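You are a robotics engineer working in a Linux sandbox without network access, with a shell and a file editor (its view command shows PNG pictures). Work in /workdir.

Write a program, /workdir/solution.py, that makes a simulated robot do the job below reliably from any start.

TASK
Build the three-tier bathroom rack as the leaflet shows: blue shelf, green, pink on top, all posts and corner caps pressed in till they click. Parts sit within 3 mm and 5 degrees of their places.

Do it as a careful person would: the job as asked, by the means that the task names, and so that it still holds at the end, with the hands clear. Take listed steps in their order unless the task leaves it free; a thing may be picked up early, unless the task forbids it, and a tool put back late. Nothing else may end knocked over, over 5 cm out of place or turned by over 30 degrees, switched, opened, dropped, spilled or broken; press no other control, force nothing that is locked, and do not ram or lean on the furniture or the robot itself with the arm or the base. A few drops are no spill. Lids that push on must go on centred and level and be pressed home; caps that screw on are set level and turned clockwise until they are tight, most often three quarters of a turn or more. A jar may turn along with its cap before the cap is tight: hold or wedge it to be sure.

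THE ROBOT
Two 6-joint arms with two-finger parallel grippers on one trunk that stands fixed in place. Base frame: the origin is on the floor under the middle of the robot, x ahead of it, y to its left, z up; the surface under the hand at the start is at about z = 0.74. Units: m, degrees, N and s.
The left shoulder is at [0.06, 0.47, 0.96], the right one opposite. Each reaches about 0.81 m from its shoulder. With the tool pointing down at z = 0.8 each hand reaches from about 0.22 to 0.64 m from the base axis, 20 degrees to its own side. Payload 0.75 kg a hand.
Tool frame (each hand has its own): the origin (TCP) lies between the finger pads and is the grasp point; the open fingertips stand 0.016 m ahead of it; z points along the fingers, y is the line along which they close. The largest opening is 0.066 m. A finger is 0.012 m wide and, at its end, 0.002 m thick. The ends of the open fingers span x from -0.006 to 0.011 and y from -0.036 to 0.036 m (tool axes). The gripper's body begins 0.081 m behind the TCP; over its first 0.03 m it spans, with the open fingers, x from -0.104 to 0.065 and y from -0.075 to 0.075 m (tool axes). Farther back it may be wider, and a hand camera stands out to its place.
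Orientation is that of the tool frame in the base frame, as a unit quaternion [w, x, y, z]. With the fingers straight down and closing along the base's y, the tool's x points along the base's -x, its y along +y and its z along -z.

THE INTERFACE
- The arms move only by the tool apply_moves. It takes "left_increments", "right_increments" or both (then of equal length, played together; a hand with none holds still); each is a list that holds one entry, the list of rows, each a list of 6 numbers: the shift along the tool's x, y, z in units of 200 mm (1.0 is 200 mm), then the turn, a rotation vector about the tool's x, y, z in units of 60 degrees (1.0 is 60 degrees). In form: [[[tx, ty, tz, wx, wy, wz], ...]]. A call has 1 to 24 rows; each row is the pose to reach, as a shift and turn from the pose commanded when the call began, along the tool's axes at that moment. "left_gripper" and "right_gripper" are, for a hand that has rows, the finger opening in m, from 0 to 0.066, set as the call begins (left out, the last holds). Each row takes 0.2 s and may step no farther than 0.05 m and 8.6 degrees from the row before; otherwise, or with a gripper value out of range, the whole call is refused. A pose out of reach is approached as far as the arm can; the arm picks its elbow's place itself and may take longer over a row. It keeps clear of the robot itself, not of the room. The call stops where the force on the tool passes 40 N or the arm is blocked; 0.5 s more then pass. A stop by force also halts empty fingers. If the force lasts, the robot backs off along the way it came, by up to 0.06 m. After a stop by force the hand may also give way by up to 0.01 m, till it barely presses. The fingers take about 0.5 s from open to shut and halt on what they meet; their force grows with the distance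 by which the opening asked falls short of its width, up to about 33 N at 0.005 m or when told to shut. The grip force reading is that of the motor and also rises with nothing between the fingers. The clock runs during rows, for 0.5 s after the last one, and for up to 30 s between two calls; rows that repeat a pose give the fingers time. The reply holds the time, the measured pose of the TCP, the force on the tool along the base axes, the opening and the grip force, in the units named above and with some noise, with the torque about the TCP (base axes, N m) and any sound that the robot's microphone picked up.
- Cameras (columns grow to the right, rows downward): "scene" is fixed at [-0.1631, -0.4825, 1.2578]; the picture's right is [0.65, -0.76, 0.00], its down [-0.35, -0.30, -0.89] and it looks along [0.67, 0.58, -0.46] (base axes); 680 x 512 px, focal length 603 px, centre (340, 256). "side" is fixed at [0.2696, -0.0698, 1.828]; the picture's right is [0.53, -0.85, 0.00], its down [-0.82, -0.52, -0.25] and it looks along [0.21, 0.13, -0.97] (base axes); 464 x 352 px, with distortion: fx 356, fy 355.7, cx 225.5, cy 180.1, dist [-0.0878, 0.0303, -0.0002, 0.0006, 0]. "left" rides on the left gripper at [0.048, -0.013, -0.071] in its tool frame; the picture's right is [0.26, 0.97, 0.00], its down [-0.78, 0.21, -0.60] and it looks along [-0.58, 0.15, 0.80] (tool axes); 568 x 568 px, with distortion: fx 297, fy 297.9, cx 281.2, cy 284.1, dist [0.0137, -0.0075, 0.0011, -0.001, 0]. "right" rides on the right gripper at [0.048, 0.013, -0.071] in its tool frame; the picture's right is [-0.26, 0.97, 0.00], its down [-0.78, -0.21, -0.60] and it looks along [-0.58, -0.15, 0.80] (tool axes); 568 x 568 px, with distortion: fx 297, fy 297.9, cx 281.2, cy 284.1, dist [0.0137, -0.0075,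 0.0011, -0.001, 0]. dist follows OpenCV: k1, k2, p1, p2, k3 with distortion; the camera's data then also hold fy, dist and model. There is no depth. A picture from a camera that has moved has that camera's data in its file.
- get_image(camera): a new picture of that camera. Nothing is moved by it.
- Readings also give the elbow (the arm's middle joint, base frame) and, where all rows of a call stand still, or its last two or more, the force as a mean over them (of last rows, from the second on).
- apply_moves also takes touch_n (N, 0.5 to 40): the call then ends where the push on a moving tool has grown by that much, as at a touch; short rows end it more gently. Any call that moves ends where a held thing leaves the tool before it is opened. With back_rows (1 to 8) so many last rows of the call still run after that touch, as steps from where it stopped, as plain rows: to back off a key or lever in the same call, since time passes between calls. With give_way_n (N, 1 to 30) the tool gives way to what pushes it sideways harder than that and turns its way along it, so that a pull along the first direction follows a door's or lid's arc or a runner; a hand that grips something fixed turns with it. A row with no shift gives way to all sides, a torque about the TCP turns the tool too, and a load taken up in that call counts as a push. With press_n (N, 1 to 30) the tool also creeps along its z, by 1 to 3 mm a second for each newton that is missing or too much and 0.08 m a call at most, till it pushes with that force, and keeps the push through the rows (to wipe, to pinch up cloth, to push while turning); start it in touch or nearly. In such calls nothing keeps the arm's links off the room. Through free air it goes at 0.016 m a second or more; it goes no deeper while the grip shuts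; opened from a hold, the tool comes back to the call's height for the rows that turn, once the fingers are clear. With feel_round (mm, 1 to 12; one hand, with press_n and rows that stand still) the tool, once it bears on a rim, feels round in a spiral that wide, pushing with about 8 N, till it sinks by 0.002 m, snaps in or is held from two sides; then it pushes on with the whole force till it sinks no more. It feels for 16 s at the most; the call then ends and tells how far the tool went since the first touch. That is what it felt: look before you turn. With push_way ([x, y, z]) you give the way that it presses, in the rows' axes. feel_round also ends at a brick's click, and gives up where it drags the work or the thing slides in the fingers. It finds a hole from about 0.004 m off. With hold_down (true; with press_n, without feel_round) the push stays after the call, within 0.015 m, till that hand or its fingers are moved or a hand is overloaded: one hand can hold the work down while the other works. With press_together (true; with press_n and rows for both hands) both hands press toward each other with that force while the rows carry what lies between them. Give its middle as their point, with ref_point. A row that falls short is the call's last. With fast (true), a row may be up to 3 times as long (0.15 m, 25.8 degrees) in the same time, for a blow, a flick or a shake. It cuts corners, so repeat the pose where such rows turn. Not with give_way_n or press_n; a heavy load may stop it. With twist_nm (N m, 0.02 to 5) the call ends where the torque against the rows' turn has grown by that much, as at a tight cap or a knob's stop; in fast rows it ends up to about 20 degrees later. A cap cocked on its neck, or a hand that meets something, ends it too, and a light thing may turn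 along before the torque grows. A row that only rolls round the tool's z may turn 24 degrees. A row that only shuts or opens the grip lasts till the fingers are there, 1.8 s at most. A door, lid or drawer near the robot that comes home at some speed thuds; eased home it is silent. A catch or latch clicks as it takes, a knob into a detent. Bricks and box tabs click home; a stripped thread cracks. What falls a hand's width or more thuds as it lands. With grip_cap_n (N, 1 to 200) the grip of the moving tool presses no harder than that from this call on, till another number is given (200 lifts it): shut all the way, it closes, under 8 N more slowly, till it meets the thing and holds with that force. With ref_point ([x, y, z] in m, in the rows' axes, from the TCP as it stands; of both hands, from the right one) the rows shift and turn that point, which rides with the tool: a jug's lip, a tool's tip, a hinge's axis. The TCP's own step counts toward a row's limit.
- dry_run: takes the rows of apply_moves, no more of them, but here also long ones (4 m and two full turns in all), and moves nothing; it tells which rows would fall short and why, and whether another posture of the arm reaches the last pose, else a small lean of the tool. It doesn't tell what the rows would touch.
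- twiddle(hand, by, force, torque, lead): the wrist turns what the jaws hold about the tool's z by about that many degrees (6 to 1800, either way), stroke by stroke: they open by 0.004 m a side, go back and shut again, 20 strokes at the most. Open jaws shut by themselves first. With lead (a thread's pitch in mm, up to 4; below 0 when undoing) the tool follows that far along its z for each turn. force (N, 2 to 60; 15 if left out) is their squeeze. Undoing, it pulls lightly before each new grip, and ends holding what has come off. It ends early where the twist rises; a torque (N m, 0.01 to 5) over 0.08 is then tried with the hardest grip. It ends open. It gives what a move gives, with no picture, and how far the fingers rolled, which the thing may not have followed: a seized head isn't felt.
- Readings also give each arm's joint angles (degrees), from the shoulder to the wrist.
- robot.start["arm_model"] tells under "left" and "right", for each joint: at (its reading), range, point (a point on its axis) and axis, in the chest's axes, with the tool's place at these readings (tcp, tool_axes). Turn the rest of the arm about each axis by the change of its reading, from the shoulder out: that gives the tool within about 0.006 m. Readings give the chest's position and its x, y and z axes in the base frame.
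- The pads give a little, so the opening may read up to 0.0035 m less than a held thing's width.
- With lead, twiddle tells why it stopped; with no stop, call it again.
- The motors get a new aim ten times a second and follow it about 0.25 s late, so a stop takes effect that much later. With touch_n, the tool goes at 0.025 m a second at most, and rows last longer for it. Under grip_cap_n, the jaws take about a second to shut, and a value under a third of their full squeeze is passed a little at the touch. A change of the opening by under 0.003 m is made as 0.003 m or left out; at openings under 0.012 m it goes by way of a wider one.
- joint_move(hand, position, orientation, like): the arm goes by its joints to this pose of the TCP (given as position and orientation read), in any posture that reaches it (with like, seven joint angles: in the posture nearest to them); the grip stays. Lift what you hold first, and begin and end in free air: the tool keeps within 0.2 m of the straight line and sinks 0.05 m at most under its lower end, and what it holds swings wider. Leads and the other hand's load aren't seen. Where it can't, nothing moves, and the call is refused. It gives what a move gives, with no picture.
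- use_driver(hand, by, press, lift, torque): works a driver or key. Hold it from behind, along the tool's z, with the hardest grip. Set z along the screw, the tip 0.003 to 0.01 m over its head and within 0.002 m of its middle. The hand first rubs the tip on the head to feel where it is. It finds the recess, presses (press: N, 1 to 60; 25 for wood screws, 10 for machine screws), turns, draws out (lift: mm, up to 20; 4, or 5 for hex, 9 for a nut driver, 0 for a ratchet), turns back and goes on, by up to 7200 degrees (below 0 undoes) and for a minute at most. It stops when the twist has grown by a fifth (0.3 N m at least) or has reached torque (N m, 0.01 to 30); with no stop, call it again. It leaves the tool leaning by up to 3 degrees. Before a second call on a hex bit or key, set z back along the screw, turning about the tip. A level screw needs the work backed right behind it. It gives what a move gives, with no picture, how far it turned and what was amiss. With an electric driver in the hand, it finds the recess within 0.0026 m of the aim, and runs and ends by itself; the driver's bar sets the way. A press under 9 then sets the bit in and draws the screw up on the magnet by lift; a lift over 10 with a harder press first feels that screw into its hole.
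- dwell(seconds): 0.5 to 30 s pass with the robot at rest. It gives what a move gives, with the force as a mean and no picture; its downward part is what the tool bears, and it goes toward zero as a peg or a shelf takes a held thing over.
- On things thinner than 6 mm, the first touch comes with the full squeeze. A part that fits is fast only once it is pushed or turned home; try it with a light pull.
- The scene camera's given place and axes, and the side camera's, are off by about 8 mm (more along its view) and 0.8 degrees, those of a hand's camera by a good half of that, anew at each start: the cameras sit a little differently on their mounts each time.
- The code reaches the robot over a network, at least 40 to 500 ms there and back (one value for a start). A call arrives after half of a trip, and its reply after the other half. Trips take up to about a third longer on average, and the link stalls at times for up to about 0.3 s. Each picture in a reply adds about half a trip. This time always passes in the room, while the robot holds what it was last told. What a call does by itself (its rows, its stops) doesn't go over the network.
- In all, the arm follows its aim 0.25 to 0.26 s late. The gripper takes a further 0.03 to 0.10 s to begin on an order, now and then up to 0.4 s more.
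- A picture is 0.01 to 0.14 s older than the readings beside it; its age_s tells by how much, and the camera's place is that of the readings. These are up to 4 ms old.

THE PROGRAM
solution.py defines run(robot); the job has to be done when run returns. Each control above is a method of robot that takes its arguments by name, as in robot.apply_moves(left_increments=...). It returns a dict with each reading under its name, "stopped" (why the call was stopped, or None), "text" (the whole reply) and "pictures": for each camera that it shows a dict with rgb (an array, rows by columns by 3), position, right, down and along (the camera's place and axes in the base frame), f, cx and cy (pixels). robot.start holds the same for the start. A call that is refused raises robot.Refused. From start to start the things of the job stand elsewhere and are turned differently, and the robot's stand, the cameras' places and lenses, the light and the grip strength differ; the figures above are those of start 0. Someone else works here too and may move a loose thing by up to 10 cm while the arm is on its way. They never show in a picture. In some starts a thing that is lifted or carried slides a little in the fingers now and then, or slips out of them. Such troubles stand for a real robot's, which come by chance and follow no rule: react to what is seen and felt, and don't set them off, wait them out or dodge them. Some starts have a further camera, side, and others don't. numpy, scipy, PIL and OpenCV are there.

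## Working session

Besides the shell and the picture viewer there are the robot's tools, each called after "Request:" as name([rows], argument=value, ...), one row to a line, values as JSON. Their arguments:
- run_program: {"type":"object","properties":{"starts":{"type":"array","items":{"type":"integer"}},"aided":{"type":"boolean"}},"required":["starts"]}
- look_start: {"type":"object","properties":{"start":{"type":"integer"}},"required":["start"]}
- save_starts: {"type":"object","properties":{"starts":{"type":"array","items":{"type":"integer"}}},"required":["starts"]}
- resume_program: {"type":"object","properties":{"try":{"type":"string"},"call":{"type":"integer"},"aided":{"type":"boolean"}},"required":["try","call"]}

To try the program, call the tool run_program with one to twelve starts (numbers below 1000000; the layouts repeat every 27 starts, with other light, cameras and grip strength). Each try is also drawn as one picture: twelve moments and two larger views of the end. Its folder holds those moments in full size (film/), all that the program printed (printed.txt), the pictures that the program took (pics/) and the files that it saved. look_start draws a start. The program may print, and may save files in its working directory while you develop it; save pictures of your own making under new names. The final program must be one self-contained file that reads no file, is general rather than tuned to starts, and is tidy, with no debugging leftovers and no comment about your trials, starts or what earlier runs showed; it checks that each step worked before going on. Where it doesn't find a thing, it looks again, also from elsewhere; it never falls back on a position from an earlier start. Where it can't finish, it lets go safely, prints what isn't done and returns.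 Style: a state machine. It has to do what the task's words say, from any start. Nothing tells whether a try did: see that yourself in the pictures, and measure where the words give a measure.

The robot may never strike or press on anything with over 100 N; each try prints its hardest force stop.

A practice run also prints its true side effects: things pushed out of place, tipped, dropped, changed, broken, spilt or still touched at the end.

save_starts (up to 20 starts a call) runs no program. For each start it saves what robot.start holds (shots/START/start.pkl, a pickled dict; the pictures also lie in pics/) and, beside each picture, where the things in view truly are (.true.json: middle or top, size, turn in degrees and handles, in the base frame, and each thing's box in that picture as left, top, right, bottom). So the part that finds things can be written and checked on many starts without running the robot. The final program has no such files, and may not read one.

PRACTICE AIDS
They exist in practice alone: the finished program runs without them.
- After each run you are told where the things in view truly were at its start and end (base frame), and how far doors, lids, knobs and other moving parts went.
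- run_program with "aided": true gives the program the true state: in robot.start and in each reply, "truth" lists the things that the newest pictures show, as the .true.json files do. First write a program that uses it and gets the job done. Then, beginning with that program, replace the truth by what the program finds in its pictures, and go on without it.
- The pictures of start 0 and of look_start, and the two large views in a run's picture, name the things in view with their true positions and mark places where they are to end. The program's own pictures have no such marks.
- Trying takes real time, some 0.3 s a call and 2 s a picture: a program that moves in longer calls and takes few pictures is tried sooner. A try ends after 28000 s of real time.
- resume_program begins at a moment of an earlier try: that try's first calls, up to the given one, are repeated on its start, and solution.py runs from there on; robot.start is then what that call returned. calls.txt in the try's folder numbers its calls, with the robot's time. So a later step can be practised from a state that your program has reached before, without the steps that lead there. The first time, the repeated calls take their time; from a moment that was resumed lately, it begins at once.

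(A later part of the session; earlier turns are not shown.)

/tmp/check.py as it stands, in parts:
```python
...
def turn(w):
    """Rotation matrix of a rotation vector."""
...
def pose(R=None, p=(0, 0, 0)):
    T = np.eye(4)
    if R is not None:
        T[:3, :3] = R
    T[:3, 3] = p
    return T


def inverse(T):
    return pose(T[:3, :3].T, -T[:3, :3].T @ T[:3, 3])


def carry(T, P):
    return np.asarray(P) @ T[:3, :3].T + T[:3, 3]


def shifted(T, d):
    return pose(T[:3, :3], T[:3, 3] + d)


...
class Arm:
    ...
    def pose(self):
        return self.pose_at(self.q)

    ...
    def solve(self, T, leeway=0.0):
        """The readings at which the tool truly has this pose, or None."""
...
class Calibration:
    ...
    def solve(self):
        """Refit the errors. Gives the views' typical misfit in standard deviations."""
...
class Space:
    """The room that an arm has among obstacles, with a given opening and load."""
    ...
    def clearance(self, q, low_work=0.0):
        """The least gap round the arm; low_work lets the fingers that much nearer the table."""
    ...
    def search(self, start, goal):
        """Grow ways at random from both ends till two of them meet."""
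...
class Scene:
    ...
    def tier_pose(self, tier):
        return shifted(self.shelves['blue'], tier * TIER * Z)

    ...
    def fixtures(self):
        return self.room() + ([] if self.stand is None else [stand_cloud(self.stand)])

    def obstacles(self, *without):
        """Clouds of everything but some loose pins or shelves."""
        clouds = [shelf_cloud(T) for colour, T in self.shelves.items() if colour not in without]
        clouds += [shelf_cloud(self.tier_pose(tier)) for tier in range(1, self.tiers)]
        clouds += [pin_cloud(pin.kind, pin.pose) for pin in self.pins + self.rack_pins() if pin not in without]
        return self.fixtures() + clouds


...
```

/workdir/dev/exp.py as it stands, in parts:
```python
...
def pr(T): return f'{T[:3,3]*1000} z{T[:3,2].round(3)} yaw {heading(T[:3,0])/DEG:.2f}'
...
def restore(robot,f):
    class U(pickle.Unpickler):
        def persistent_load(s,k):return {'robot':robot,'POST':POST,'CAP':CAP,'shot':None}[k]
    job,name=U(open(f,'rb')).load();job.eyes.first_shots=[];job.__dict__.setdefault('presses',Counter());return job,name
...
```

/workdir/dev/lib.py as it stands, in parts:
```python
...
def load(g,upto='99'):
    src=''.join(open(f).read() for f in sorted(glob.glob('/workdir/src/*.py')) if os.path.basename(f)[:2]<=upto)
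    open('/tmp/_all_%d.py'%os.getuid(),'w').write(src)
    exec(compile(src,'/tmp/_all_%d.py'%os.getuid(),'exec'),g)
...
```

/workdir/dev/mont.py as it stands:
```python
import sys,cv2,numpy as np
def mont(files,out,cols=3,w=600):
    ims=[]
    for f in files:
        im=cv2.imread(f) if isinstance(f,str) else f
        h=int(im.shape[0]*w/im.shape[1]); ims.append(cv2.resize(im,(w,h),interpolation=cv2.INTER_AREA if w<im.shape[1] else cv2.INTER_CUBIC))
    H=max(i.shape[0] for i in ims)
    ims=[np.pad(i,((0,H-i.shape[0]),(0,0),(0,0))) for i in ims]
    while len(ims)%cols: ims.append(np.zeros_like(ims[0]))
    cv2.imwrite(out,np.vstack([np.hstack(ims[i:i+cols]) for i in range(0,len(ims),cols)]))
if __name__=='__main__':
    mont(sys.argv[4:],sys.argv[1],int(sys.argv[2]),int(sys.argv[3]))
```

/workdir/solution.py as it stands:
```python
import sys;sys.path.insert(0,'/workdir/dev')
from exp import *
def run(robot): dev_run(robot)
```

```bash
cd /workdir; cp dev/cand_044.py solution.py; cd runs; grep -v "press \|eased" 049_start501/log.txt | sed -n 1,95p | cut -c1-210; cat ../src/85_plans.py
```

```text
== calibrate #0 t 0 tiers 1 seated 0 clicked 0 loose 0
left 11 0.6846018079653883 [-0.42 -0.2  -0.19  1.1  -1.92  3.01  0.    0.44  0.28 -0.1   0.3   0.    2.36 -3.81 -6.36  0.05  0.18  0.13  0.    0.   -1.1 ]
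right 11 0.5231946619189621 [-1.34 -0.27 -0.07  3.54  0.11  0.48  0.    0.09 -0.4   0.19 -0.31  0.    5.17  3.78  0.4  -0.25 -0.32 -0.02 -0.08 -1.46 -0.1 ]
== survey #59 t 120 tiers 1 seated 0 clicked 0 loose 0
  shots 96 16
    stand score 0.8307461
    standing 0.71 0.97 4
    standing 0.76 0.96 3
    standing 0.03 0.14 4
    standing 0.52 0.97 4
    standing 0.51 0.96 3
    standing 0.0 0.18 4
    standing 0.7 0.97 4
    standing 0.62 0.97 4
    standing 0.0 0.11 4
    standing 0.89 0.97 4
    standing 0.9 0.97 4
    standing 0.07 0.19 4
    lying cap [ 0.27 -0.27  0.75] 0.83 0.95 3
    lying cap [ 0.57 -0.17  0.75] 0.79 0.89 3
    lying cap [ 0.35 -0.17  0.75] 0.74 0.95 3
    lying cap [0.58 0.04 0.75] 0.7 0.77 3
== choose_site #96 t 197 tiers 1 seated 0 clicked 0 loose 12
   place blue [0.35 0.12] 40.0 0
   place blue [0.33 0.17] 0.0 0
== clear_place #96 t 197 tiers 1 seated 0 clicked 0 loose 12
== move_shelf #96 t 197 tiers 1 seated 0 clicked 0 loose 12
  [1 #98] shelf l blue share 0.79 hits 331 moved(tool) [-2.46  0.59 -0.89] [ 0.05 -0.23 -0.05] in tool [-3.05 70.43 40.75]
  shut on shelf 2.3 of 3.5 [-0.26 -0.18 -0.34]
  slid? 0.99 0.83 [-0.01 -0.    0.    0.   -0.01  0.  ]
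  [2 #104] held l blue share 0.84 hits 138 moved(tool) [-0.41  0.55  0.78] [ 0.5  -0.07  0.23] in tool [ 2.08 69.23 -6.87]
  slid? 1.02 0.76 [ 0.01  0.01  0.02  0.01 -0.    0.  ]
  [3 #106] held l blue share 0.75 hits 128 moved(tool) [0.04 0.21 0.54] [ 0.21  0.   -0.04] in tool [ 2.12 69.44 -6.34]
== choose_site #109 t 228 tiers 1 seated 0 clicked 0 loose 12
== decide #109 t 228 tiers 1 seated 0 clicked 0 loose 12
  [4 #112] pick l cap share 0.60 hits 57 moved(tool) [-1.74 -0.87  1.52] [-0.33 -0.43 -0.76] in tool [ 3.2   4.19 57.66]
  shut on cap 20.0 of 23.0 [-2.42  0.92 -1.7 ]
   rest [(np.float64(0.4), array([ 0.25, -0.09])), (np.float64(0.4), array([ 0.25, -0.08]))]
  shots 132 3
    lying cap [ 0.24 -0.08  0.75] 0.86 0.91 3
== decide #132 t 271 tiers 1 seated 0 clicked 0 loose 12
== fetch_pin #132 t 271 tiers 1 seated 0 clicked 0 loose 12
  [5 #134] pick r post share 0.90 hits 106 moved(tool) [-1.07  0.08 -1.76] [ 0.23 -0.47  0.  ] in tool [ -0.4    2.18 112.88]
  shut on post 16.6 of 18.0 [-0.06  0.01  1.09]
  slid? 0.97 0.86 [ 0.02  0.14  0.25 -0.12 -0.09 -0.01]
  [6 #140] gauge r post share 0.88 hits 114 moved(tool) [ 0.08  0.56 -0.16] [-0.11  0.1  -0.02] in tool [ 3.3   0.56 58.73]
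== decide #140 t 281 tiers 1 seated 0 clicked 0 loose 11
== sweep #140 t 281 tiers 1 seated 0 clicked 0 loose 11
== pass_pin #140 t 281 tiers 1 seated 0 clicked 0 loose 11
  slid? 1.02 0.75 [-0.07  0.3   0.32  0.08  0.06 -0.04]
  [7 #148] take l post share 0.75 hits 79 moved(tool) [-0.42  1.86 -1.53] [-0.91 -0.38 -0.01] in tool [ -3.57   4.29 119.72]
  handover True True
  shut on post 16.6 of 18.0 [-0.    0.86  0.45]
== pass_pin #155 t 324 tiers 1 seated 0 clicked 0 loose 11
== seat_pin #155 t 324 tiers 1 seated 0 clicked 0 loose 11
  slid? 1.06 0.91 [-0.    0.14 -0.41 -0.2  -0.05  0.05]
  [8 #157] gauge l post share 0.88 hits 102 moved(tool) [-1.4   0.15  0.74] [ 0.35 -1.47 -0.  ] in tool [ 1.43  0.15 59.81]
  [9 #157] tier l blue share 0.80 hits 294 moved(tool) [-2.34  2.24 -0.34] [-0.12  0.23 -0.05] in tool [ 78.06  78.68 102.25]
  above [ 0.04  0.47 17.42] [ 0.11 -0.03 -0.09] [-1.5  0.6 -5.1]
  feel_in 0.008 [0.29 1.1  8.73] [ 0.7 -0.6  4.2]
  feel_in 0 [0.35 0.02 3.22] [ 1.2 -0.1 10.2]
   # 164 l t 336.6 rows 3 p [420.5 240.3 844.5] F [3.3, -2.4, 18.8] w 0.0166 32.4  ['heard: snap']
== decide #167 t 341 tiers 1 seated 1 clicked 1 loose 11
== fetch_pin #167 t 341 tiers 1 seated 1 clicked 1 loose 11
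  [10 #170] pick r post share 0.94 hits 110 moved(tool) [ 0.09 -1.93 -1.25] [0.24 0.1  0.  ] in tool [  3.79  -2.34 112.77]
  shut on post 16.6 of 18.0 [-0.26 -0.4   0.11]
  slid? 1.0 0.95 [ 0.03  0.02  0.06 -0.04 -0.    0.02]
  [11 #177] gauge r post share 0.95 hits 123 moved(tool) [ 1.16  0.65 -0.67] [-0.24  0.24  0.02] in tool [ 3.3   0.65 59.24]
== decide #177 t 358 tiers 1 seated 1 clicked 1 loose 10
== sweep #177 t 358 tiers 1 seated 1 clicked 1 loose 10
== pass_pin #177 t 358 tiers 1 seated 1 clicked 1 loose 10
  slid? 0.99 0.87 [-0.17  0.27  0.42  0.12  0.08 -0.  ]
  [12 #182] take l post share 0.87 hits 94 moved(tool) [-0.56  1.09 -2.67] [-0.55 -0.82  0.  ] in tool [  2.04  -0.75 112.36]
  handover True True
  shut on post 16.6 of 18.0 [-0.3   1.38 -1.72]
== pass_pin #188 t 384 tiers 1 seated 1 clicked 1 loose 10
== seat_pin #188 t 384 tiers 1 seated 1 clicked 1 loose 10
!! seat_pin: a corner of the rack is out of reach
== recover #188 t 384 tiers 1 seated 1 clicked 1 loose 10
== survey #190 t 386 tiers 1 seated 1 clicked 1 loose 10
  shots 232 18
    standing 0.88 0.93 2
    standing 0.01 0.12 4
    standing 0.02 0.16 4
    standing 0.02 0.12 3
    stand score 0.839135
    standing 0.09 0.15 4
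    standing 0.01 0.03 4
    standing 0.0 0.01 3
    standing 0.84 0.97 4
    standing 0.76 0.97 4
    standing 0.01 0.04 3
    standing 0.86 0.97 4
    standing 0.86 0.96 4
    standing 0.04 0.03 4
# ---------------------------------------------------------------- planning

EASY, FAIR = 3.2, 4.4       # grips that cost more than this are avoided, and more than that not tried
RACK_REACH = 0.52           # how far from its shoulder the left hand can press a cap into the top shelf


def flat_gap(T, half, cloud):
    """How far a cloud keeps off a rectangle, seen from above."""
    P = carry(inverse(T), cloud[:, :3])[:, :2]
    return (np.linalg.norm(np.maximum(np.abs(P) - half, 0), axis=1) - cloud[:, 3]).min(initial=1)


def pin_gap(place, pin):
    return flat_gap(place, SHELF_HALF, pin_cloud(pin.kind, pin.pose))


def rack_cloud(site, tiers=len(COLOURS)):
    """The rack with so many shelves, and the pins in them."""
    shelves = [shifted(site, tier * TIER * Z) for tier in range(tiers)]
    return np.vstack([shelf_cloud(T) for T in shelves] + [
        pin_cloud(kind, T @ pose(None, hole)) for kind, T in zip(TIER_PINS, shelves) for hole in HOLES])


def reach(arm, points):
    """How far out from the shoulder these points lie."""
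    return np.linalg.norm((points - arm.chain.shoulder)[..., :2], axis=-1)


class Planner:
    """Chooses where to build, which part to take next, and how to get at awkward caps."""

    def __init__(self, hands):
        self.hands, self.scene = hands, hands.scene
        self.left, self.right = hands.left, hands.right
        self.random = hands.random
        self.site = None

    # The place for the rack

    def in_the_way(self, place):
        return [pin for pin in self.scene.pins if pin_gap(place, pin) < 0.02]

    def places(self, colour, farthest, others):
        """Places on the table to which a shelf can be moved, the roomiest and nearest first.

        No corner is farther from the left shoulder than given; loose pins may have to be cleared away.
        """
        scene, here, options = self.scene, self.scene.shelves[colour], []
        clouds = (np.vstack(scene.fixtures()), 0.02), (np.vstack(others), 0.008)
        for x, y, yaw in product(np.arange(scene.front + 0.085, 0.66, 0.015), np.arange(-0.1, scene.wall - 0.08, 0.015),
                                 np.arange(18) * np.pi / 18):
            place = flat_pose(x, y, here[2, 3], yaw)
            corners = carry(place, HOLES)
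            radii = reach(self.left, corners)
            spare = np.array([farthest - radii.max(), radii.min() - 0.2, corners[:, 0].min() - scene.front - 0.022])
            if spare.min() < 0:
                continue
            rooms = np.array([flat_gap(place, SHELF_HALF, cloud) - least for cloud, least in clouds])
            if rooms.min() > 0:
                crowd = sum(np.exp(min(0.025 - pin_gap(place, pin), 0) / 0.03) for pin in scene.pins)
                options.append((np.exp(-spare / 0.02).sum() + 2 * np.exp(-rooms / 0.02).sum() + 1.5 * crowd
                                + 2 * norm(place[:3, 3] - here[:3, 3]), place))
        for _, place in sorted(options, key=lambda option: option[0])[:120:2]:
            blocking = self.in_the_way(place)
            beside = scene.obstacles(colour, *blocking)
            if self.hands.shelf_grip(here, place, beside, scene.fixtures() + others) is not None and all(
                    self.best_way(pin, self.any_ways(pin))[0] < FAIR for pin in blocking):
                LOG_('   place', colour, place[:2, 3], heading(place[:3, 0]) / DEG, len(blocking))
                yield place

    def can_build(self, site, shelves):
        """Whether the left hand reaches every corner there, and can bring the other shelves from these poses."""
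        hands, fixtures = self.hands, self.scene.fixtures()
        for (tier, kind), hole in product(enumerate(TIER_PINS), HOLES):
            if hands.pose_over(shifted(site, tier * TIER * Z), hole, READY_GRIPS[kind][0].grasp, fixtures) is None:
                return False
        for tier, colour in enumerate(COLOURS):
            if tier and colour in shelves:
                later = [shelf_cloud(T) for other, T in shelves.items() if COLOURS.index(other) > tier]
                here, place = fixtures + later + [rack_cloud(site, tier)], shifted(site, tier * TIER * Z)
                if hands.shelf_grip(shelves[colour], place, here, fixtures) is None:
                    return False
        return True

    def find_site(self, shelves):
        others = [shelf_cloud(T) for T in shelves.values()]
        return next((site for site in self.places('blue', RACK_REACH, others) if self.can_build(site, shelves)), None)

    def choose_site(self):
        """Settle where the rack is to stand. Gives the shelf to move next and its place, or None."""
        here, shelves = self.scene.shelves['blue'], {colour: self.scene.shelves[colour] for colour in COLOURS[1:]}
        self.site = here
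        if self.can_build(here, shelves):
            return None
        self.site = self.find_site(shelves)
        if self.site is not None:
            return 'blue', self.site
        for colour in shelves:
            staying = {other: T for other, T in shelves.items() if other != colour}
            self.site = self.find_site(staying)
            if self.site is not None:
                site = shelf_cloud(self.site) + [0, 0, 0, 0.01]
                for place in self.places(colour, 0.7, [site] + [shelf_cloud(T) for T in (here, *staying.values())]):
                    if self.can_build(self.site, {**staying, colour: place}):
                        return colour, place
        self.site = here
        raise Trouble('there is no place to build the rack')

    # Getting hold of pins

    def direct_ways(self, pin):
        """The arms and grips from which a pin can be passed on and fitted, with a cost for each."""
        if pin.kind is CAP:
            return [(self.right, PEG_GRIPS, 0), (self.left, HEAD_GRIPS, 0.5)]
        if pin.upright:
            return [(self.right, STAND_GRIPS, 0), (self.left, READY_GRIPS[POST], -0.5), (self.left, STAND_GRIPS, 1.5)]
        return [(self.right, LYING_POST_GRIPS, 0), (self.left, LYING_POST_GRIPS, 0.5)]

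    def any_ways(self, pin):
        if pin.upright:
            return self.direct_ways(pin)
        return [(arm, ROUGH_GRIPS[pin.kind], 0) for arm in (self.right, self.left)]

    def best_way(self, pin, ways, obstacles=None):
        """Cost, pin, arm and grips of the best of these ways."""
        obstacles = self.scene.obstacles(pin) if obstacles is None else obstacles
        return min(((best_grip(arm, obstacles, pin.pose, grips)[0] + extra, pin, arm, grips)
                    for arm, grips, extra in ways), key=lambda way: way[0])

    def cost_at_the_end(self, pin, ways):
        """What taking a cap will cost once the whole rack stands."""
        return self.best_way(pin, ways, self.scene.fixtures() + [rack_cloud(self.site)])[0]

    def next_pin(self, kind, ways):
        """The pin of this kind that is easiest to take, with the arm and grips; or None."""
        options = [self.best_way(pin, ways(pin)) for pin in self.scene.loose(kind)]
        cost, *way = min(options, key=lambda way: way[0], default=(np.inf,))
        return way if cost < np.inf else None

    def pin_to_move(self, blocking=()):
        """A pin that is in the rack's way or will be hard to get at, and can be moved now; or None."""
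        for pin in [*blocking, *self.scene.loose(CAP)]:
            if pin in blocking or self.cost_at_the_end(pin, self.direct_ways(pin)) > EASY:
                cost, *way = self.best_way(pin, self.any_ways(pin))
                if cost < FAIR:
                    return way
        return None

    def resting_place(self, arm, *reserved):
        """A free place for the held pin, from which it can best be taken again."""
        scene, load = self.scene, arm.load
        around = scene.obstacles() + [shelf_cloud(T) for T in (self.site, *reserved)]
        cloud, space, options = np.vstack(around), Space(arm, scene.obstacles(), arm.opening + 0.012), []
        rest = pose(aimed(0, 60 * DEG * (load.what is POST))) @ load.grasp if load.rest is None else load.rest
        for _ in range(6000):
            x, y, yaw = self.random.uniform((scene.front + 0.045, scene.border + 0.08, 0), (0.68, scene.wall, 360))
            pin = Pin(load.what, pose(about_z(yaw * DEG) @ rest[:3, :3], (x, y, 0)))
            pin.pose[2, 3] = TABLE - np.vstack(pin.pieces)[:, 2].min()
            tool = pin.pose @ inverse(load.grasp)
            way = [arm.solve(T) for T in (tool, shifted(tool, 0.03 * Z), backed(tool, 0.045))]
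            if any(q is None for q in way):
                continue
            room = flat_gap(pose(None, pin.middle), 0, cloud) - (pin.kind.top + PEG) / 2
            if room > 0.015 and min(space.clearance(q, 0.02) for q in way) > 0:
                far = min(reach(self.right, pin.middle), reach(self.left, pin.middle) + 0.06)
                options.append((strain(arm, way[0]) + 2 * np.exp(-room / 0.025) + np.exp((far - 0.62) / 0.04), pin))
        options = [(cost + min(self.cost_at_the_end(pin, self.direct_ways(pin)), 6), pin)
                   for cost, pin in sorted(options, key=lambda option: option[0])[:16]]
        if not options:
            raise Trouble(f'there is no place to put the {load.what.name} down')
        LOG_('   rest', [(round(c, 1), p.pose[:2, 3]) for c, p in sorted(options, key=lambda option: option[0])[:2]])
        return min(options, key=lambda option: option[0])[1].pose

    # Caps that lie too far out

    def stranded_caps(self):
        """The caps that no hand can take, now or later."""
        return [cap for cap in self.scene.loose(CAP) if self.farness(cap.middle) > 0.64
                and self.best_way(cap, self.any_ways(cap))[0] > FAIR
                and self.cost_at_the_end(cap, self.direct_ways(cap)[:1] + self.any_ways(cap)) > FAIR]

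    def farness(self, point):
        """How hard a point is to reach; the growing rack gets into the left arm's way."""
        return min(reach(self.right, point), reach(self.left, point) + 0.02 * self.scene.tiers)

    def stroke(self, cap, arm, load, *without):
        """The tool's first and last pose for sweeping a cap nearer with the side of a held post; or None."""
        obstacles, options = self.scene.obstacles(cap, *without), []
        cloud, space = np.vstack(obstacles), Space(arm, obstacles, 2 * POST.radius, load)
        for _ in range(10000):
            swerve, spin = self.random.uniform(-1, 1, 2) * self.random.uniform(0, (70, 40)) * DEG
            dip, length, overlap = self.random.uniform((8 * DEG, 0.04, 0.012), (26 * DEG, 0.13, 0.032))
            azimuth = arm.azimuth(cap.middle) + swerve
            along, way = level(azimuth), level(azimuth + self.random.choice((-1, 1)) * np.pi / 2)
            goal = cap.middle + length * way
            if self.farness(goal) > self.farness(cap.middle) - 0.03:
                continue
            axes = frame_along(np.tan(dip) * Z - along, -Z) @ about_z(spin - heading(load.grasp[2]))
            post = pose(axes, cap.middle + (overlap - PEG) * along - 0.034 * way)
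            post[2, 3] += TABLE + 2 * MM - np.vstack(Pin(POST, post).pieces)[:, 2].min()
            first = post @ inverse(load.grasp)
            last = shifted(first, (length + 0.016) * way)
            path = [arm.solve(shifted(T, lift * Z)) for T in (first, last) for lift in (0, 0.04)]
            if any(q is None for q in path) or np.ptp(path, axis=0).max() > 50 * DEG:
                continue
            rooms = [flat_gap(pose(None, point), 0, cloud) for point in beads(cap.middle, goal, 0.02)[1:]]
            if min(rooms) > 0.018 and min(space.clearance(q, 0.02) for q in path + [np.mean(path[::2], 0)]) > 4 * MM:
                cost = 30 * max(self.farness(goal), 0.63) + 2 * np.exp(-rooms[-1] / 0.03) + 3 * dip - 100 * overlap
                options.append((cost + strain(arm, path[0]), first, last))
        LOG_('   strokes', arm.side, len(options), cap.middle, [(round(c, 1), gap(b, a)[:2]) for c, a, b in sorted(options, key=lambda option: option[0])[:1]])
        return min(options, key=lambda option: option[0])[1:] if options else None

    def broom(self):
        """A post with which a stranded cap can be swept nearer, with the arm and grips; or None."""
        for cap, holds, arm in product(self.stranded_caps(), BROOM_GRIPS, (self.right, self.left)):
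            way = self.next_pin(POST, lambda post: [(arm, holds if post.upright else LYING_POST_GRIPS, 0)])
            if way is not None:
                post, _, grips = way
                _, grip = best_grip(arm, self.scene.obstacles(post), post.pose, grips)
                if self.stroke(cap, arm, Load(POST, grip.grasp), post) is not None:
                    return way
        return None
```

```bash
cd /workdir/runs; grep -h -A3 "closer" 049*/log.txt | grep "closer\|gauge\|shut" | cut -c1-170 | sed -E 's/share|hits|moved\(tool\)//g'
```

```text
  [61 #491] closer l cap  0.96  111  [ 0.73 -0.16 -1.19] [ 0.44  2.37 -0.  ] in tool [ 3.41 -0.2  31.  ]
  shut on cap 20.2 of 22.0 [-0.36  0.32 -1.95]
  [66 #522] closer l cap  0.97  115  [ 0.96 -0.02 -0.95] [1.05 2.31 0.01] in tool [ 5.27  0.67 27.94]
  shut on cap 20.2 of 22.0 [-0.1   0.34  0.37]
  [72 #559] closer l cap  0.91  107  [-0.21 -0.1   0.56] [0.57 2.03 0.  ] in tool [ 3.8  -1.11 28.65]
  shut on cap 19.9 of 22.0 [-0.88  0.1  -2.43]
  [78 #605] closer l cap  0.97  111  [ 0.36 -0.3  -0.58] [ 0.83  1.84 -0.02] in tool [ 2.63  0.52 32.28]
  shut on cap 20.2 of 22.0 [ 0.4   0.32 -1.11]
  [60 #515] closer l cap  0.97  129  [ 0.11 -0.07 -0.41] [0.41 2.59 0.  ] in tool [ 1.39 -0.61 31.68]
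  shut on cap 20.1 of 22.0 [-0.5   0.11  1.24]
  [65 #553] closer l cap  0.96  130  [ 0.24 -0.11  0.14] [-0.06  3.37 -0.  ] in tool [ 2.24  0.94 31.61]
  shut on cap 20.1 of 22.0 [-0.34  0.38  2.7 ]
  [70 #595] closer l cap  0.96  120  [ 0.35 -0.11 -0.43] [0.05 0.94 0.  ] in tool [ 3.42 -0.63 31.55]
  shut on cap 20.1 of 22.0 [-0.3   1.4   0.75]
  [75 #629] closer r cap  0.45  49  [-1.2  -0.32  4.6 ] [ 2.08 -3.87  0.02] in tool [ 5.15  1.37 27.25]
  shut on cap 20.1 of 12.0 [-0.4 -0.1  0.9]
!! pass_pin: the right hand shut to 20.1 mm on a cap
  [77 #688] closer r cap  0.71  74  [-0.44  0.12  0.15] [0.22 0.98 0.01] in tool [ 0.78 -1.86 33.06]
  shut on cap 10.6 of 12.0 [ 0.78 -0.24  4.3 ]
  [79 #705] closer l cap  0.91  122  [-0.18 -0.06  0.07] [0.38 2.7  0.01] in tool [ 1.53 -1.11 31.83]
  shut on cap 20.1 of 22.0 [ 0.46 -1.22 -0.46]
  [67 #538] closer l cap  0.99  122  [-0.04 -0.36 -0.73] [ 0.56  1.19 -0.  ] in tool [ 2.28 -0.01 29.92]
  shut on cap 20.2 of 22.0 [0.05 2.05 1.28]
  [72 #572] closer l cap  0.94  117  [ 0.12  0.09 -0.18] [0.09 0.98 0.01] in tool [ 0.95 -1.25 28.6 ]
  shut on cap 20.5 of 22.0 [-1.09  1.62  0.18]
  [78 #641] closer r cap  0.82  83  [-0.52 -0.16  0.75] [-1.02  0.25  0.  ] in tool [ 3.43 -0.89 30.89]
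  shut on cap 10.7 of 12.0 [ 0.41  0.83 -0.3 ]
  [80 #658] closer l cap  0.92  114  [-0.11 -0.17  0.4 ] [0.23 2.04 0.  ] in tool [ 3.6   0.15 31.65]
  shut on cap 20.1 of 22.0 [0.99 0.08 0.67]
  [85 #706] closer l cap  0.97  116  [ 0.29 -0.02 -1.37] [-0.51  1.35 -0.  ] in tool [ 1.88 -1.2  32.48]
  shut on cap 20.1 of 22.0 [ 0.07  1.   -0.33]
  [90 #743] closer l cap  0.98  123  [ 0.85 -0.03 -0.86] [0.96 1.67 0.  ] in tool [ 4.06 -1.85 30.07]
  shut on cap 20.2 of 22.0 [-0.67 -0.4   0.22]
```

```bash
cd /workdir/dev; grep -h "gauge l cap" ../runs/049*/log.txt | cut -c1-170 | sed -E 's/share|hits|moved\(tool\)//g'; cat > t_corner.py <<'E'
from exp import *
lib.LOG_=lambda *a:None
for ck in (109,188,499):
    job,name=restore(None,f'../runs/049_start501/ck_{ck}.pkl');h=job.hands;sc=job.scene;arm=job.left
    print(ck,name,pr(sc.tier_pose(0)),'front',sc.front)
    for gname,grasp in [('nominal',READY_GRIPS[POST][0].grasp)]+([('held',arm.load.grasp)] if arm.load else []):
        print(gname,grasp[:3,3]*1000,grasp[:3,2])
        for hole in HOLES:
            row=[]
            for obs in (sc.fixtures(),sc.obstacles()):
                space=Space(arm,obs,0.032);cl=[]
                for spin in np.arange(24)*np.pi/12:
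                    tool=sc.tier_pose(0)@pose(turn(Z*spin),hole)@inverse(grasp)
                    way=[arm.solve(shifted(tool,l*Z)) for l in(-0.005,0.045)]
                    if all(w is not None for w in way):cl.append(round(space.clearance(way[1])*1000))
                row.append(sorted(cl)[::-1][:5])
            print('  ',carry(sc.tier_pose(0),hole).round(3),row)
E
python t_corner.py; cd ../runs/049_start505; ls d07[3-7]*.jpg; python ../../dev/mont.py /workdir/v/m.jpg 2 750 d074_take.jpg d075_closer.jpg d076_take.jpg d077_closer.jpg; grep -A14 "\[73 " log.txt | cut -c1-190
```

```text
  [62 #499] gauge l cap  0.95  73  [ 1.06 -0.03 -1.17] [ 0.15  0.33 -0.01] in tool [ 2.49 -0.03 19.41]
  [67 #532] gauge l cap  0.65  53  [ 1.6  -0.06 -1.95] [0.04 0.72 0.  ] in tool [ 4.62 -0.06 17.05]
  [73 #570] gauge l cap  0.97  71  [ 0.32 -0.1   0.42] [ 0.17  1.68 -0.01] in tool [ 1.76 -0.1  21.65]
  [79 #615] gauge l cap  0.97  78  [ 2.79 -0.08 -3.48] [ 0.22  0.9  -0.01] in tool [ 4.76 -0.08 16.53]
  [61 #524] gauge l cap  0.93  90  [-0.55 -0.47  3.37] [ 0.09  1.58 -0.01] in tool [ 3.45 -0.47 22.01]
  [66 #568] gauge l cap  0.83  80  [-0.32 -0.4   1.29] [-0.16  0.79  0.01] in tool [ 3.68 -0.4  18.22]
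  [71 #603] gauge l cap  0.69  61  [-0.36 -0.46 -0.09] [ 0.05  1.78 -0.01] in tool [ 1.88 -0.46 18.03]
  [80 #714] gauge l cap  0.99  92  [-0.87 -0.45  0.16] [ 0.08  1.04 -0.  ] in tool [ 2.69 -0.45 20.91]
  [68 #548] gauge l cap  0.92  75  [-0.29 -0.08 -0.71] [ 0.15 -2.41  0.01] in tool [ 2.   -0.08 16.5 ]
  [73 #585] gauge l cap  0.90  65  [ 0.87 -0.56 -2.2 ] [  0.34 -10.95   0.01] in tool [ 3.09 -0.56 15.85]
  [75 #593] gauge l cap  0.98  70  [-0.92  0.26  1.1 ] [ 0.1  -1.37  0.01] in tool [ 2.17 -0.3  16.95]
  [81 #673] gauge l cap  0.89  74  [-1.35 -0.13  0.37] [ 0.16 -1.36  0.02] in tool [ 2.17 -0.13 19.35]
  [86 #717] gauge l cap  0.92  79  [ 1.44 -0.08 -0.94] [ 0.19 -0.75  0.03] in tool [ 3.69 -0.08 18.09]
  [91 #752] gauge l cap  0.93  81  [ 0.71  0.07 -0.67] [0.08 0.22 0.03] in tool [ 4.38  0.07 18.93]
109 decide [330. 170. 782.] z[0. 0. 1.] yaw -0.00 front 0.20000000000000007
nominal [ 3.  0. 60.] [ 0.  0. -1.]
   [0.42 0.23 0.78] [[80, 80, 80, 80, 80], [80, 80, 80, 80, 80]]
   [0.24 0.23 0.78] [[14, 9, 9, 9, 9], [14, 9, 9, 9, 9]]
   [0.24 0.11 0.78] [[14, 9, 9, 9, 9], [14, 9, 9, 9, 9]]
   [0.42 0.11 0.78] [[80, 80, 80, 80, 80], [80, 80, 80, 80, 80]]
188 recover [328.44 172.84 782.  ] z[0. 0. 1.] yaw 0.04 front 0.20000000000000007
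nominal [ 3.  0. 60.] [ 0.  0. -1.]
   [0.42 0.23 0.78] [[80, 80, 80, 80, 80], [15, 15, 15, 15, 15]]
   [0.23 0.23 0.78] [[12, 8, 8, 7, 7], [12, 8, 8, 7, 7]]
   [0.23 0.11 0.78] [[12, 8, 8, 7, 7], [12, 8, 8, 7, 7]]
   [0.42 0.11 0.78] [[80, 80, 80, 80, 80], [80, 80, 80, 80, 80]]
held [ 0.73 -0.   60.28] [ 0.  0. -1.]
   [0.42 0.23 0.78] [[80, 80, 80, 80, 80], [15, 15, 15, 15, 15]]
   [0.23 0.23 0.78] [[10, 6, 5, 5, 5], [10, 6, 5, 5, 5]]
   [0.23 0.11 0.78] [[10, 6, 6, 5, 5], [10, 6, 6, 5, 5]]
   [0.42 0.11 0.78] [[80, 80, 80, 80, 80], [80, 80, 80, 80, 80]]
499 seat_pin [328.78 173.92 782.  ] z[0. 0. 1.] yaw 0.18 front 0.20000000000000007
nominal [ 3.  0. 60.] [ 0.  0. -1.]
   [0.42 0.23 0.78] [[80, 80, 80, 80, 80], [15, 15, 15, 15, 15]]
   [0.23 0.23 0.78] [[13, 8, 8, 7, 7], [13, 8, 8, 7, 7]]
   [0.23 0.12 0.78] [[13, 8, 8, 8, 8], [13, 8, 8, 8, 8]]
   [0.42 0.12 0.78] [[80, 80, 80, 80, 80], [80, 80, 80, 80, 80]]
held [ 0.73 -0.   60.28] [ 0.  0. -1.]
   [0.42 0.23 0.78] [[80, 80, 80, 80, 80], [15, 15, 15, 15, 15]]
   [0.23 0.23 0.78] [[10, 6, 6, 6, 6], [10, 6, 6, 6, 6]]
   [0.23 0.12 0.78] [[11, 6, 6, 6, 6], [11, 6, 6, 6, 6]]
   [0.42 0.12 0.78] [[80, 80, 80, 80, 80], [80, 80, 80, 80, 80]]
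d073_pick.jpg
d074_take.jpg
d075_closer.jpg
d076_take.jpg
d077_closer.jpg
  [73 #615] pick l cap share 0.82 hits 114 moved(tool) [-0.13 -0.24 -0.22] [-0.    0.32  0.  ] in tool [15.81  3.91 58.28]
  shut on cap 20.1 of 22.0 [ 0.02 -0.72  0.33]
== decide #622 t 1166 tiers 3 seated 11 clicked 11 loose 0
== pass_pin #622 t 1166 tiers 3 seated 11 clicked 11 loose 0
  slid? 1.07 0.67 [-0.11 -0.12  0.51 -0.4  -0.25 -0.11]
  [74 #627] take r cap share 0.65 hits 51 moved(tool) [-3.73 -0.36  0.66] [ 0.66 -0.76 -0.02] in tool [-5.21 -3.31 85.86]
  handover True True
  [75 #629] closer r cap share 0.45 hits 49 moved(tool) [-1.2  -0.32  4.6 ] [ 2.08 -3.87  0.02] in tool [ 5.15  1.37 27.25]
  shut on cap 20.1 of 12.0 [-0.4 -0.1  0.9]
!! pass_pin: the right hand shut to 20.1 mm on a cap
== recover #641 t 1199 tiers 3 seated 11 clicked 11 loose 0
== survey #642 t 1200 tiers 3 seated 11 clicked 11 loose 0
  shots 681 18
    standing 0.5 0.95 3
    standing 0.0 0.0 0
```

View /workdir/v/m.jpg

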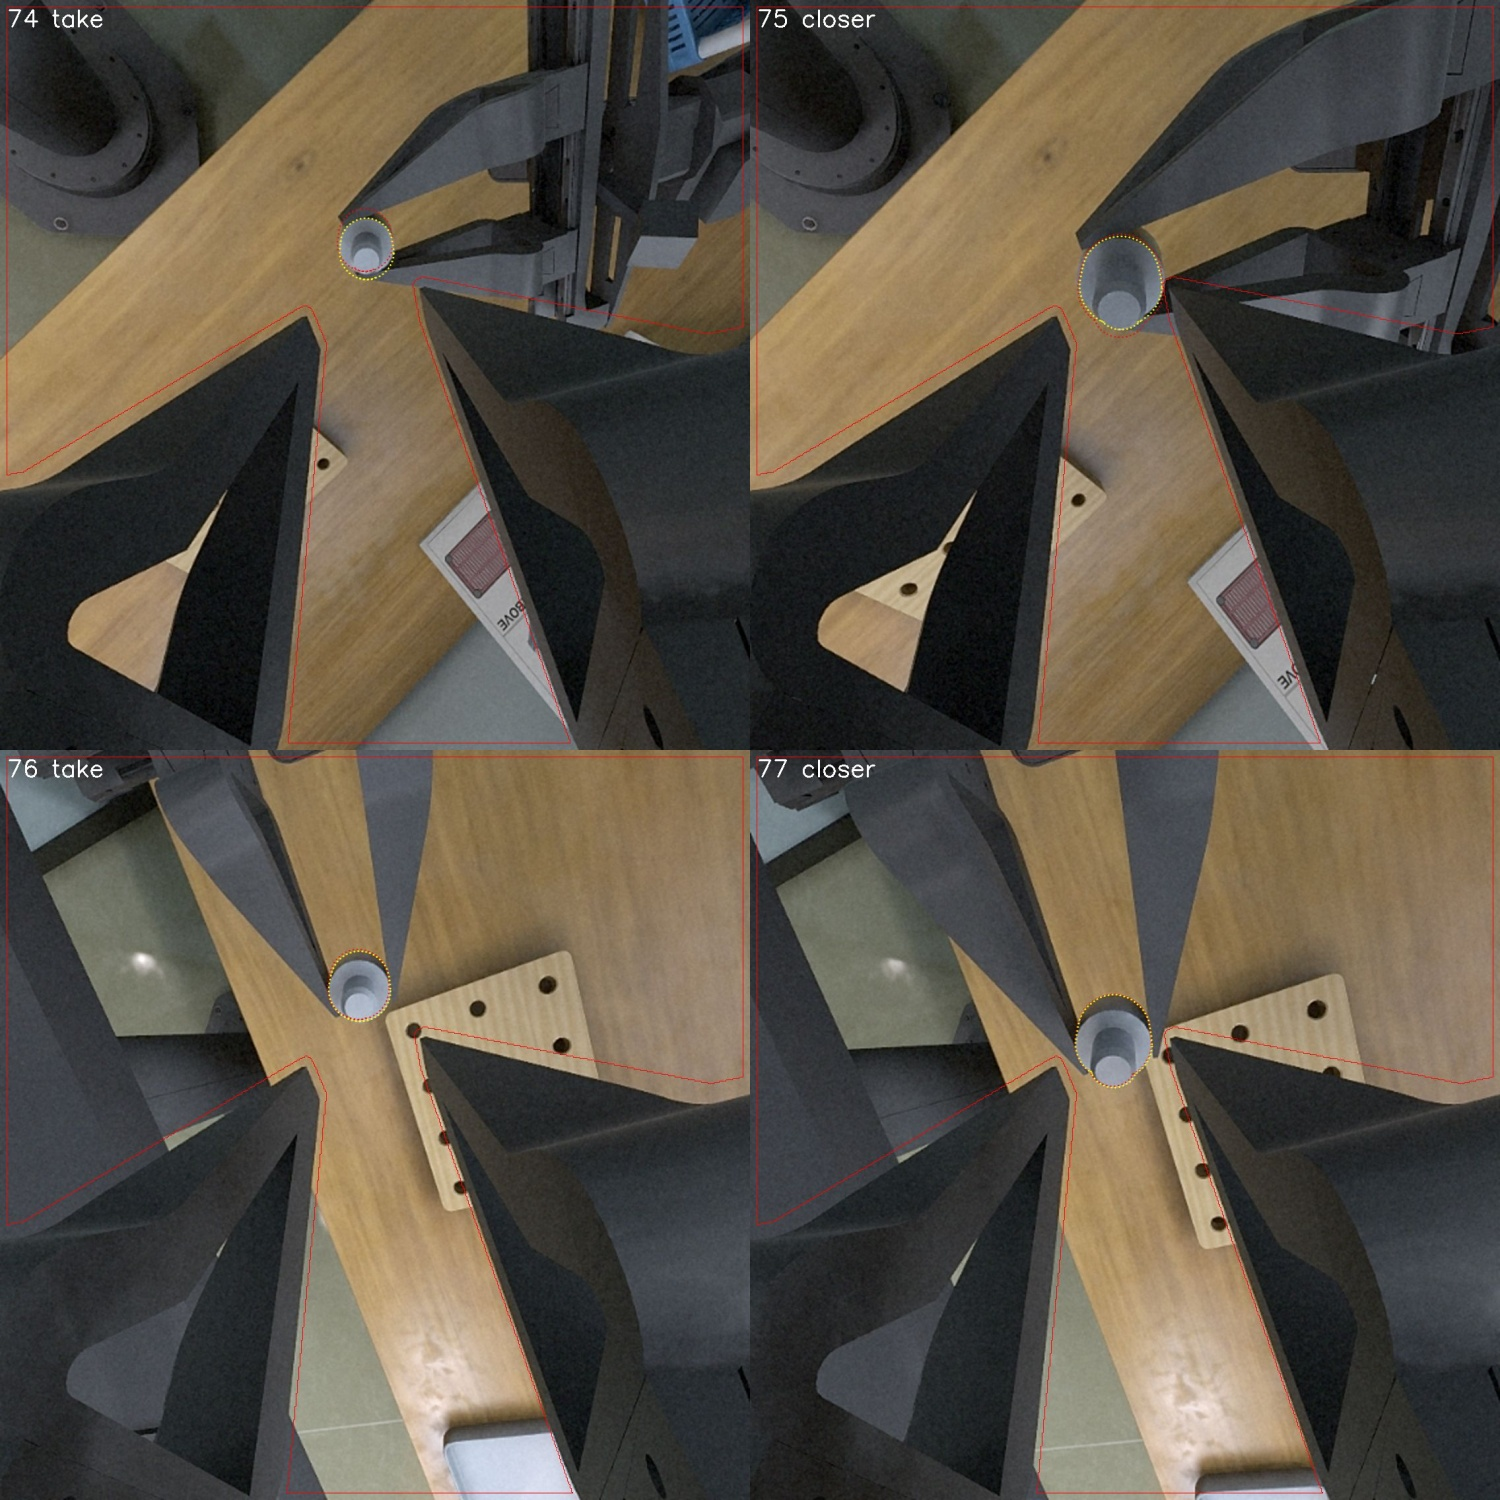

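```bash
cd /workdir/runs; python - <<'E'
import glob,re,numpy as np
np.set_printoptions(precision=2,suppress=True,linewidth=200)
num=lambda s:np.array(s.split(),float)
for pat in ('04[01]*','049*'):
  R=[]
  for f in sorted(glob.glob(pat+'/log.txt')):
    cur=None
    for l in open(f):
        m=re.search(r'gauge l cap share ([\d.]+) hits (\d+) moved\(tool\) \[(.*?)\] \[(.*?)\] in tool \[(.*?)\]',l)
        if m: cur=dict(f=f[:12],mv=num(m[3]),it=num(m[5]),sh=float(m[1]),tilt=num(m[4])[1],d=np.zeros(3));continue
        if cur is None: continue
        m=re.match(r'  feel_in 0 \[(.*?)\]',l)
        if m: cur['fi']=num(m[1])
        m=re.search(r'press .*tip \[(.*?)\] (\d)',l)
        if m and 'fi' in cur: cur['d']=num(m[1]);cur['click']=int(m[2])
        if l.startswith('=='):
            if 'fi' in cur: R.append(cur)
            cur=None
  A=np.array([[r['mv'][2],r['it'][2],r['fi'][2]+r['d'][2],r.get('click',1),r['sh'],r['tilt']] for r in R])
  if pat=='049*': print(A)
  B=A[A[:,3]>0]
  print(pat,len(A),len(B),'slope click-height vs moved',np.polyfit(B[:,0],B[:,2],1),'corr',np.corrcoef(B[:,0],B[:,2])[0,1],'std',B[:,0].std(),B[:,2].std())
E
```

```text
04[01]* 35 28 slope click-height vs moved [-0.14  0.81] corr -0.30818040742749936 std 1.528592790237919 0.6997747450984145
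[[-1.17 19.41  0.66  1.    0.95  0.33]
 [-1.95 17.05  1.04  1.    0.65  0.72]
 [ 0.42 21.65  1.77  0.    0.97  1.68]
 [-3.48 16.53  0.54  1.    0.97  0.9 ]
 [ 3.37 22.01  0.64  1.    0.93  1.58]
 [ 1.29 18.22  0.17  1.    0.83  0.79]
 [-0.09 18.03 -0.65  1.    0.69  1.78]
 [ 0.16 20.91 -0.27  1.    0.99  1.04]
 [-0.71 16.5   0.09  1.    0.92 -2.41]
 [ 0.37 19.35  0.73  1.    0.89 -1.36]
 [-0.94 18.09  0.92  1.    0.92 -0.75]
 [-0.67 18.93  1.16  1.    0.93  0.22]]
049* 12 11 slope click-height vs moved [-0.06  0.44] corr -0.19931127121377729 std 1.678295081374336 0.5373011836795738
```

```bash
cd /workdir/runs; awk '$2>=510 && $2<=523' 049_start505/moves.txt | cut -c1-150; echo; awk '$2>=600 && $2<=614' 049_start428/moves.txt | cut -c1-150;  grep -A2 "#603\]\|#605\]" 049_start428/log.txt | cut -c1-170; grep -A2 "#513\]\|#515\]" 049_start505/log.txt | cut -c1-170
```

```text
   # 510 l t 978.8 rows 15 p [ 478.2  340.6 1040.6] F [1.5, 1.0, 3.5] w 0.0383 0.1 {'left_gripper': 0.038} 
   # 511 l t 982.2 rows 14 p [ 456.7  169.6 1032.1] F [4.3, 0.0, 2.9] w 0.0383 0.1  
   # 512 r t 983.4 rows 3 p [ 455.9  107.4 1010.2] F [-4.4, -5.0, -1.1] w 0.0106 28.9 {'right_gripper': 0.0} 
   # 514 l t 985.5 rows 5 p [ 454.5  137.1 1011.5] F [3.4, 0.3, 4.1] w 0.0383 0.0  
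   # 516 l t 986.8 rows 2 p [ 453.8  132.8 1004.7] F [1.7, -0.8, 3.1] w 0.0383 0.0  
   # 517 l t 987.8 rows 2 p [ 453.6  131.1 1002.7] F [1.7, -0.1, 4.1] w 0.0383 0.1  
   # 518 l t 988.8 rows 2 p [ 453.6  129.6 1000.2] F [-8.8, 5.2, -0.4] w 0.0383 0.1  
   # 519 l t 990.2 rows 3 p [ 454.6  129.2 1000.1] F [-8.9, 6.0, 0.0] w 0.0201 29.7 {'left_gripper': 0.0} 
   # 520 r t 991.7 rows 3 p [ 456.3  107.9 1009.6] F [3.5, 3.2, 2.6] w 0.0224 0.1 {'right_gripper': 0.022600000000000002} 
   # 521 r t 993.7 rows 7 p [ 453.8   73.2 1036.6] F [13.5, 13.1, 2.0] w 0.0224 0.1  
   # 522 l t 998.5 rows 20 p [ 554.6  373.9 1038.1] F [-12.8, 0.7, -4.8] w 0.0201 29.4  
   # 523 l t 1002.9 rows 19 p [ 535.8  651.  1033.8] F [-1.1, 0.2, 2.5] w 0.0201 28.6  

   # 600 l t 1206.0 rows 23 p [ 377.2  171.  1129. ] F [-11.0, 6.5, -7.2] w 0.0379 0.2 {'left_gripper': 0.038} 
   # 601 l t 1211.2 rows 22 p [ 474.1  220.1 1111.6] F [14.3, -3.0, 5.6] w 0.0379 0.1  
   # 602 r t 1212.6 rows 3 p [ 471.4  143.1 1072.5] F [4.2, 5.2, -2.3] w 0.0106 32.5 {'right_gripper': 0.0} 
   # 604 l t 1215.0 rows 5 p [ 472.3  188.7 1093.8] F [1.9, 0.4, 5.0] w 0.0379 0.0  
   # 606 l t 1216.5 rows 2 p [ 472.8  183.9 1086.9] F [2.2, -0.4, 3.9] w 0.0379 0.0  
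   # 607 l t 1217.7 rows 2 p [ 473.1  182.  1083.3] F [-2.1, 1.3, 1.8] w 0.0379 0.0  
   # 608 l t 1218.8 rows 2 p [ 473.1  181.4 1084.3] F [-0.2, 0.9, -5.5] w 0.0379 0.0  
   # 609 l t 1220.0 rows 2 p [ 472.3  180.4 1084.1] F [13.4, -3.2, 4.2] w 0.0379 0.0  
   # 610 l t 1221.6 rows 3 p [ 472.   180.1 1084.7] F [11.2, -1.7, 1.0] w 0.0202 33.1 {'left_gripper': 0.0} 
   # 611 r t 1223.1 rows 3 p [ 470.2  143.3 1077. ] F [3.8, 3.1, -1.9] w 0.0226 0.0 {'right_gripper': 0.022600000000000002} 
   # 612 r t 1225.3 rows 7 p [ 460.4  100.  1093.9] F [11.1, 12.8, 0.3] w 0.0226 0.0  
   # 613 r t 1230.9 rows 24 p [ 316.6 -415.9 1110.7] F [6.9, 1.7, 3.5] w 0.0226 0.1  
   # 614 l t 1234.5 rows 14 p [ 474.2  164.1 1041.9] F [-16.8, 12.7, -8.5] w 0.0202 32.8  
  [77 #603] take l cap share 0.95 hits 82 moved(tool) [-1.4   0.26  1.01] [0.42 1.57 0.02] in tool [ 9.9  -5.42 67.82]
  handover True True
  [78 #605] closer l cap share 0.97 hits 111 moved(tool) [ 0.36 -0.3  -0.58] [ 0.83  1.84 -0.02] in tool [ 2.63  0.52 32.28]
  shut on cap 20.2 of 22.0 [ 0.4   0.32 -1.11]
== pass_pin #612 t 1225 tiers 3 seated 11 clicked 11 loose 0
  [59 #513] take l cap share 0.92 hits 88 moved(tool) [-1.49  0.58  0.51] [ 0.93  0.33 -0.01] in tool [ 8.49 -0.75 69.67]
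  handover True True
  [60 #515] closer l cap share 0.97 hits 129 moved(tool) [ 0.11 -0.07 -0.41] [0.41 2.59 0.  ] in tool [ 1.39 -0.61 31.68]
  shut on cap 20.1 of 22.0 [-0.5   0.11  1.24]
== pass_pin #521 t 994 tiers 3 seated 8 clicked 8 loose 3
```

```bash
cd /workdir/dev; cat t_site.py; head -30 mkscenes.py; ls *.pkl 2>/dev/null; grep -B8 -A6 "rack is not where" ../runs/049_start511/log.txt | cut -c1-190; grep -n "def obstacles" -A22 ../src/70_scene.py
```

```text
from t_plan import *
for s in map(int,sys.argv[1:]):
    J=job(s);P=J.planner;scene=J.scene;here=scene.shelves['blue'];H=J.hands
    fixtures = np.vstack(scene.fixtures())
    others = np.vstack([shelf_cloud(scene.shelves[colour]) for colour in COLOURS[1:]])
    sites = [flat_pose(x, y, here[2, 3], yaw * DEG) for x, y, yaw in product(np.arange(scene.front + 0.085, 0.56, 0.015), np.arange(0, scene.wall - 0.1, 0.015), range(0, 180, 10))]
    c=sorted([(k,T) for T in sites for k in [P.site_cost(T,fixtures,others)] if k is not None],key=lambda o:o[0])
    print(s,len(c),'blue any grip',best_grip(J.left,scene.obstacles('blue'),here,WALL_GRIPS)[0], [best_grip(J.left,scene.obstacles(k),scene.shelves[k],WALL_GRIPS)[0] for k in COLOURS[1:]])
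    for k,site in c[:30:6]:
        b=P.in_the_way(site);beside=scene.obstacles('blue',*b)
        print('  ',round(k,2),site[:2,3],round(heading(site[:3,0])/DEG),P.can_build(site),H.shelf_grip(here,site,beside,beside) is not None,[P.best_way(p,P.any_ways(p))[0] for p in b])
# rough rooms for offline planner tests: from the scene camera, corrected with the true shelves
from t_grips import *
from scipy.optimize import least_squares
out={}
for s in range(27):
    st=pickle.load(open(f'/workdir/shots/{s}/start.pkl','rb'));p=st['pictures']['scene'];shv,stand,pins=scene(s)
    sh=Shot.__new__(Shot);sh.rgb=np.float32(p['rgb'])*white_balance(p['rgb']);sh.eye=camera_pose(p);sh.focal=np.array([p['f'],p.get('fy',p['f'])]);sh.centre=np.array([p['cx'],p['cy']]);sh.dist=np.array(p.get('dist',np.zeros(5)));sh.free=np.ones(sh.rgb.shape[:2],bool)
    import json
    j=json.load(open(glob.glob(f'/workdir/shots/{s}/pics/*scene.true.json')[0]));j=j if isinstance(j,list) else j.get('things',j)
    obs=[(t['centre'],t['box']) for t in j if 'box' in t and ('cap' in t['name'] or t['name']=='rack post')]
    obs+=[(t['centre'],t['box']) for t in j if 'box' in t and 'shelf' in t['name']]*3
    e0=sh.eye.copy()
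    def res(x):
        sh.eye=nudged(e0,np.r_[0,0,0,x]);return np.concatenate([sh.pixels(np.array(c))-[(b[0]+b[2])/2,(b[1]+b[3])/2] for c,b in obs])
    r=least_squares(res,np.zeros(3),loss='cauchy',f_scale=2,x_scale=.01);res(r.x)
    c=Chart([sh],(.14,-.56),(.86,1.1));uv=sh.pixels(c.cells+TABLE*Z);w=sh.lookup(sh.woodness,uv)>.5;g=sh.lookup(sh.greyness,uv)>.7
    wall=c.ys[w.sum(0)>25].max();wall=round((wall-.69)/.05)*.05+.69
    g&=(c.cells[...,0]>.58)&(c.cells[...,1]<wall-.05)
    g=cv2.morphologyEx(np.uint8(g),cv2.MORPH_OPEN,np.ones((1,40),np.uint8))[:,np.abs(c.ys-wall+.55)<.15]
    lx=c.xs[g.any(1)].min() if g.any() else .7
    front=min(.25,min(T[0,3] for k,T in pins)-.03);front=.2 if front<.25 else .25
    out[s]=(front,wall,lx);print(s,np.round(out[s],2),end='; ')
pickle.dump(out,open('v/rooms.pkl','wb'))
  [73 #585] gauge l cap share 0.90 hits 65 moved(tool) [ 0.87 -0.56 -2.2 ] [  0.34 -10.95   0.01] in tool [ 3.09 -0.56 15.85]
  [74 #585] tier l pink share 0.63 hits 126 moved(tool) [-0.09  2.06 -0.87] [ 0.1   0.15 -0.01] in tool [ 83.75 -70.97  54.64]
  above [-0.42 -0.25 17.16] [0.58 0.33 0.06] [ 5.3 -4.3  0. ]
  feel_in 0.008 [ 0.6  -1.92  9.34] [ 14.9 -11.7   6.6]
  feel_in 0 [ 0.79 -1.67  8.24] [ 12.7 -10.5   8.8]
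  slid? 0.98 0.98 [ 0.05 -0.05 -0.4   1.02  0.02  0.02]
  [75 #593] gauge l cap share 0.98 hits 70 moved(tool) [-0.92  0.26  1.1 ] [ 0.1  -1.37  0.01] in tool [ 2.17 -0.3  16.95]
  [76 #593] tier l pink share 0.15 hits 35 moved(tool) [-1.93  0.36 -3.86] [-0.75  0.73 -1.01] in tool [ 73.56 -76.66  68.12]
!! seat_pin: the rack is not where it was
== recover #593 t 1226 tiers 3 seated 9 clicked 9 loose 2
== survey #594 t 1228 tiers 3 seated 9 clicked 9 loose 2
  shots 634 18
    standing 0.81 0.94 2
    standing 0.11 0.24 4
    standing 0.0 0.0 1
76:    def obstacles(self, *without):
77-        """Clouds of everything but some loose pins or shelves."""
78-        clouds = [shelf_cloud(T) for colour, T in self.shelves.items() if colour not in without]
79-        clouds += [shelf_cloud(self.tier_pose(tier)) for tier in range(1, self.tiers)]
80-        clouds += [pin_cloud(pin.kind, pin.pose) for pin in self.pins + self.rack_pins() if pin not in without]
81-        return self.fixtures() + clouds
82-
83-
```

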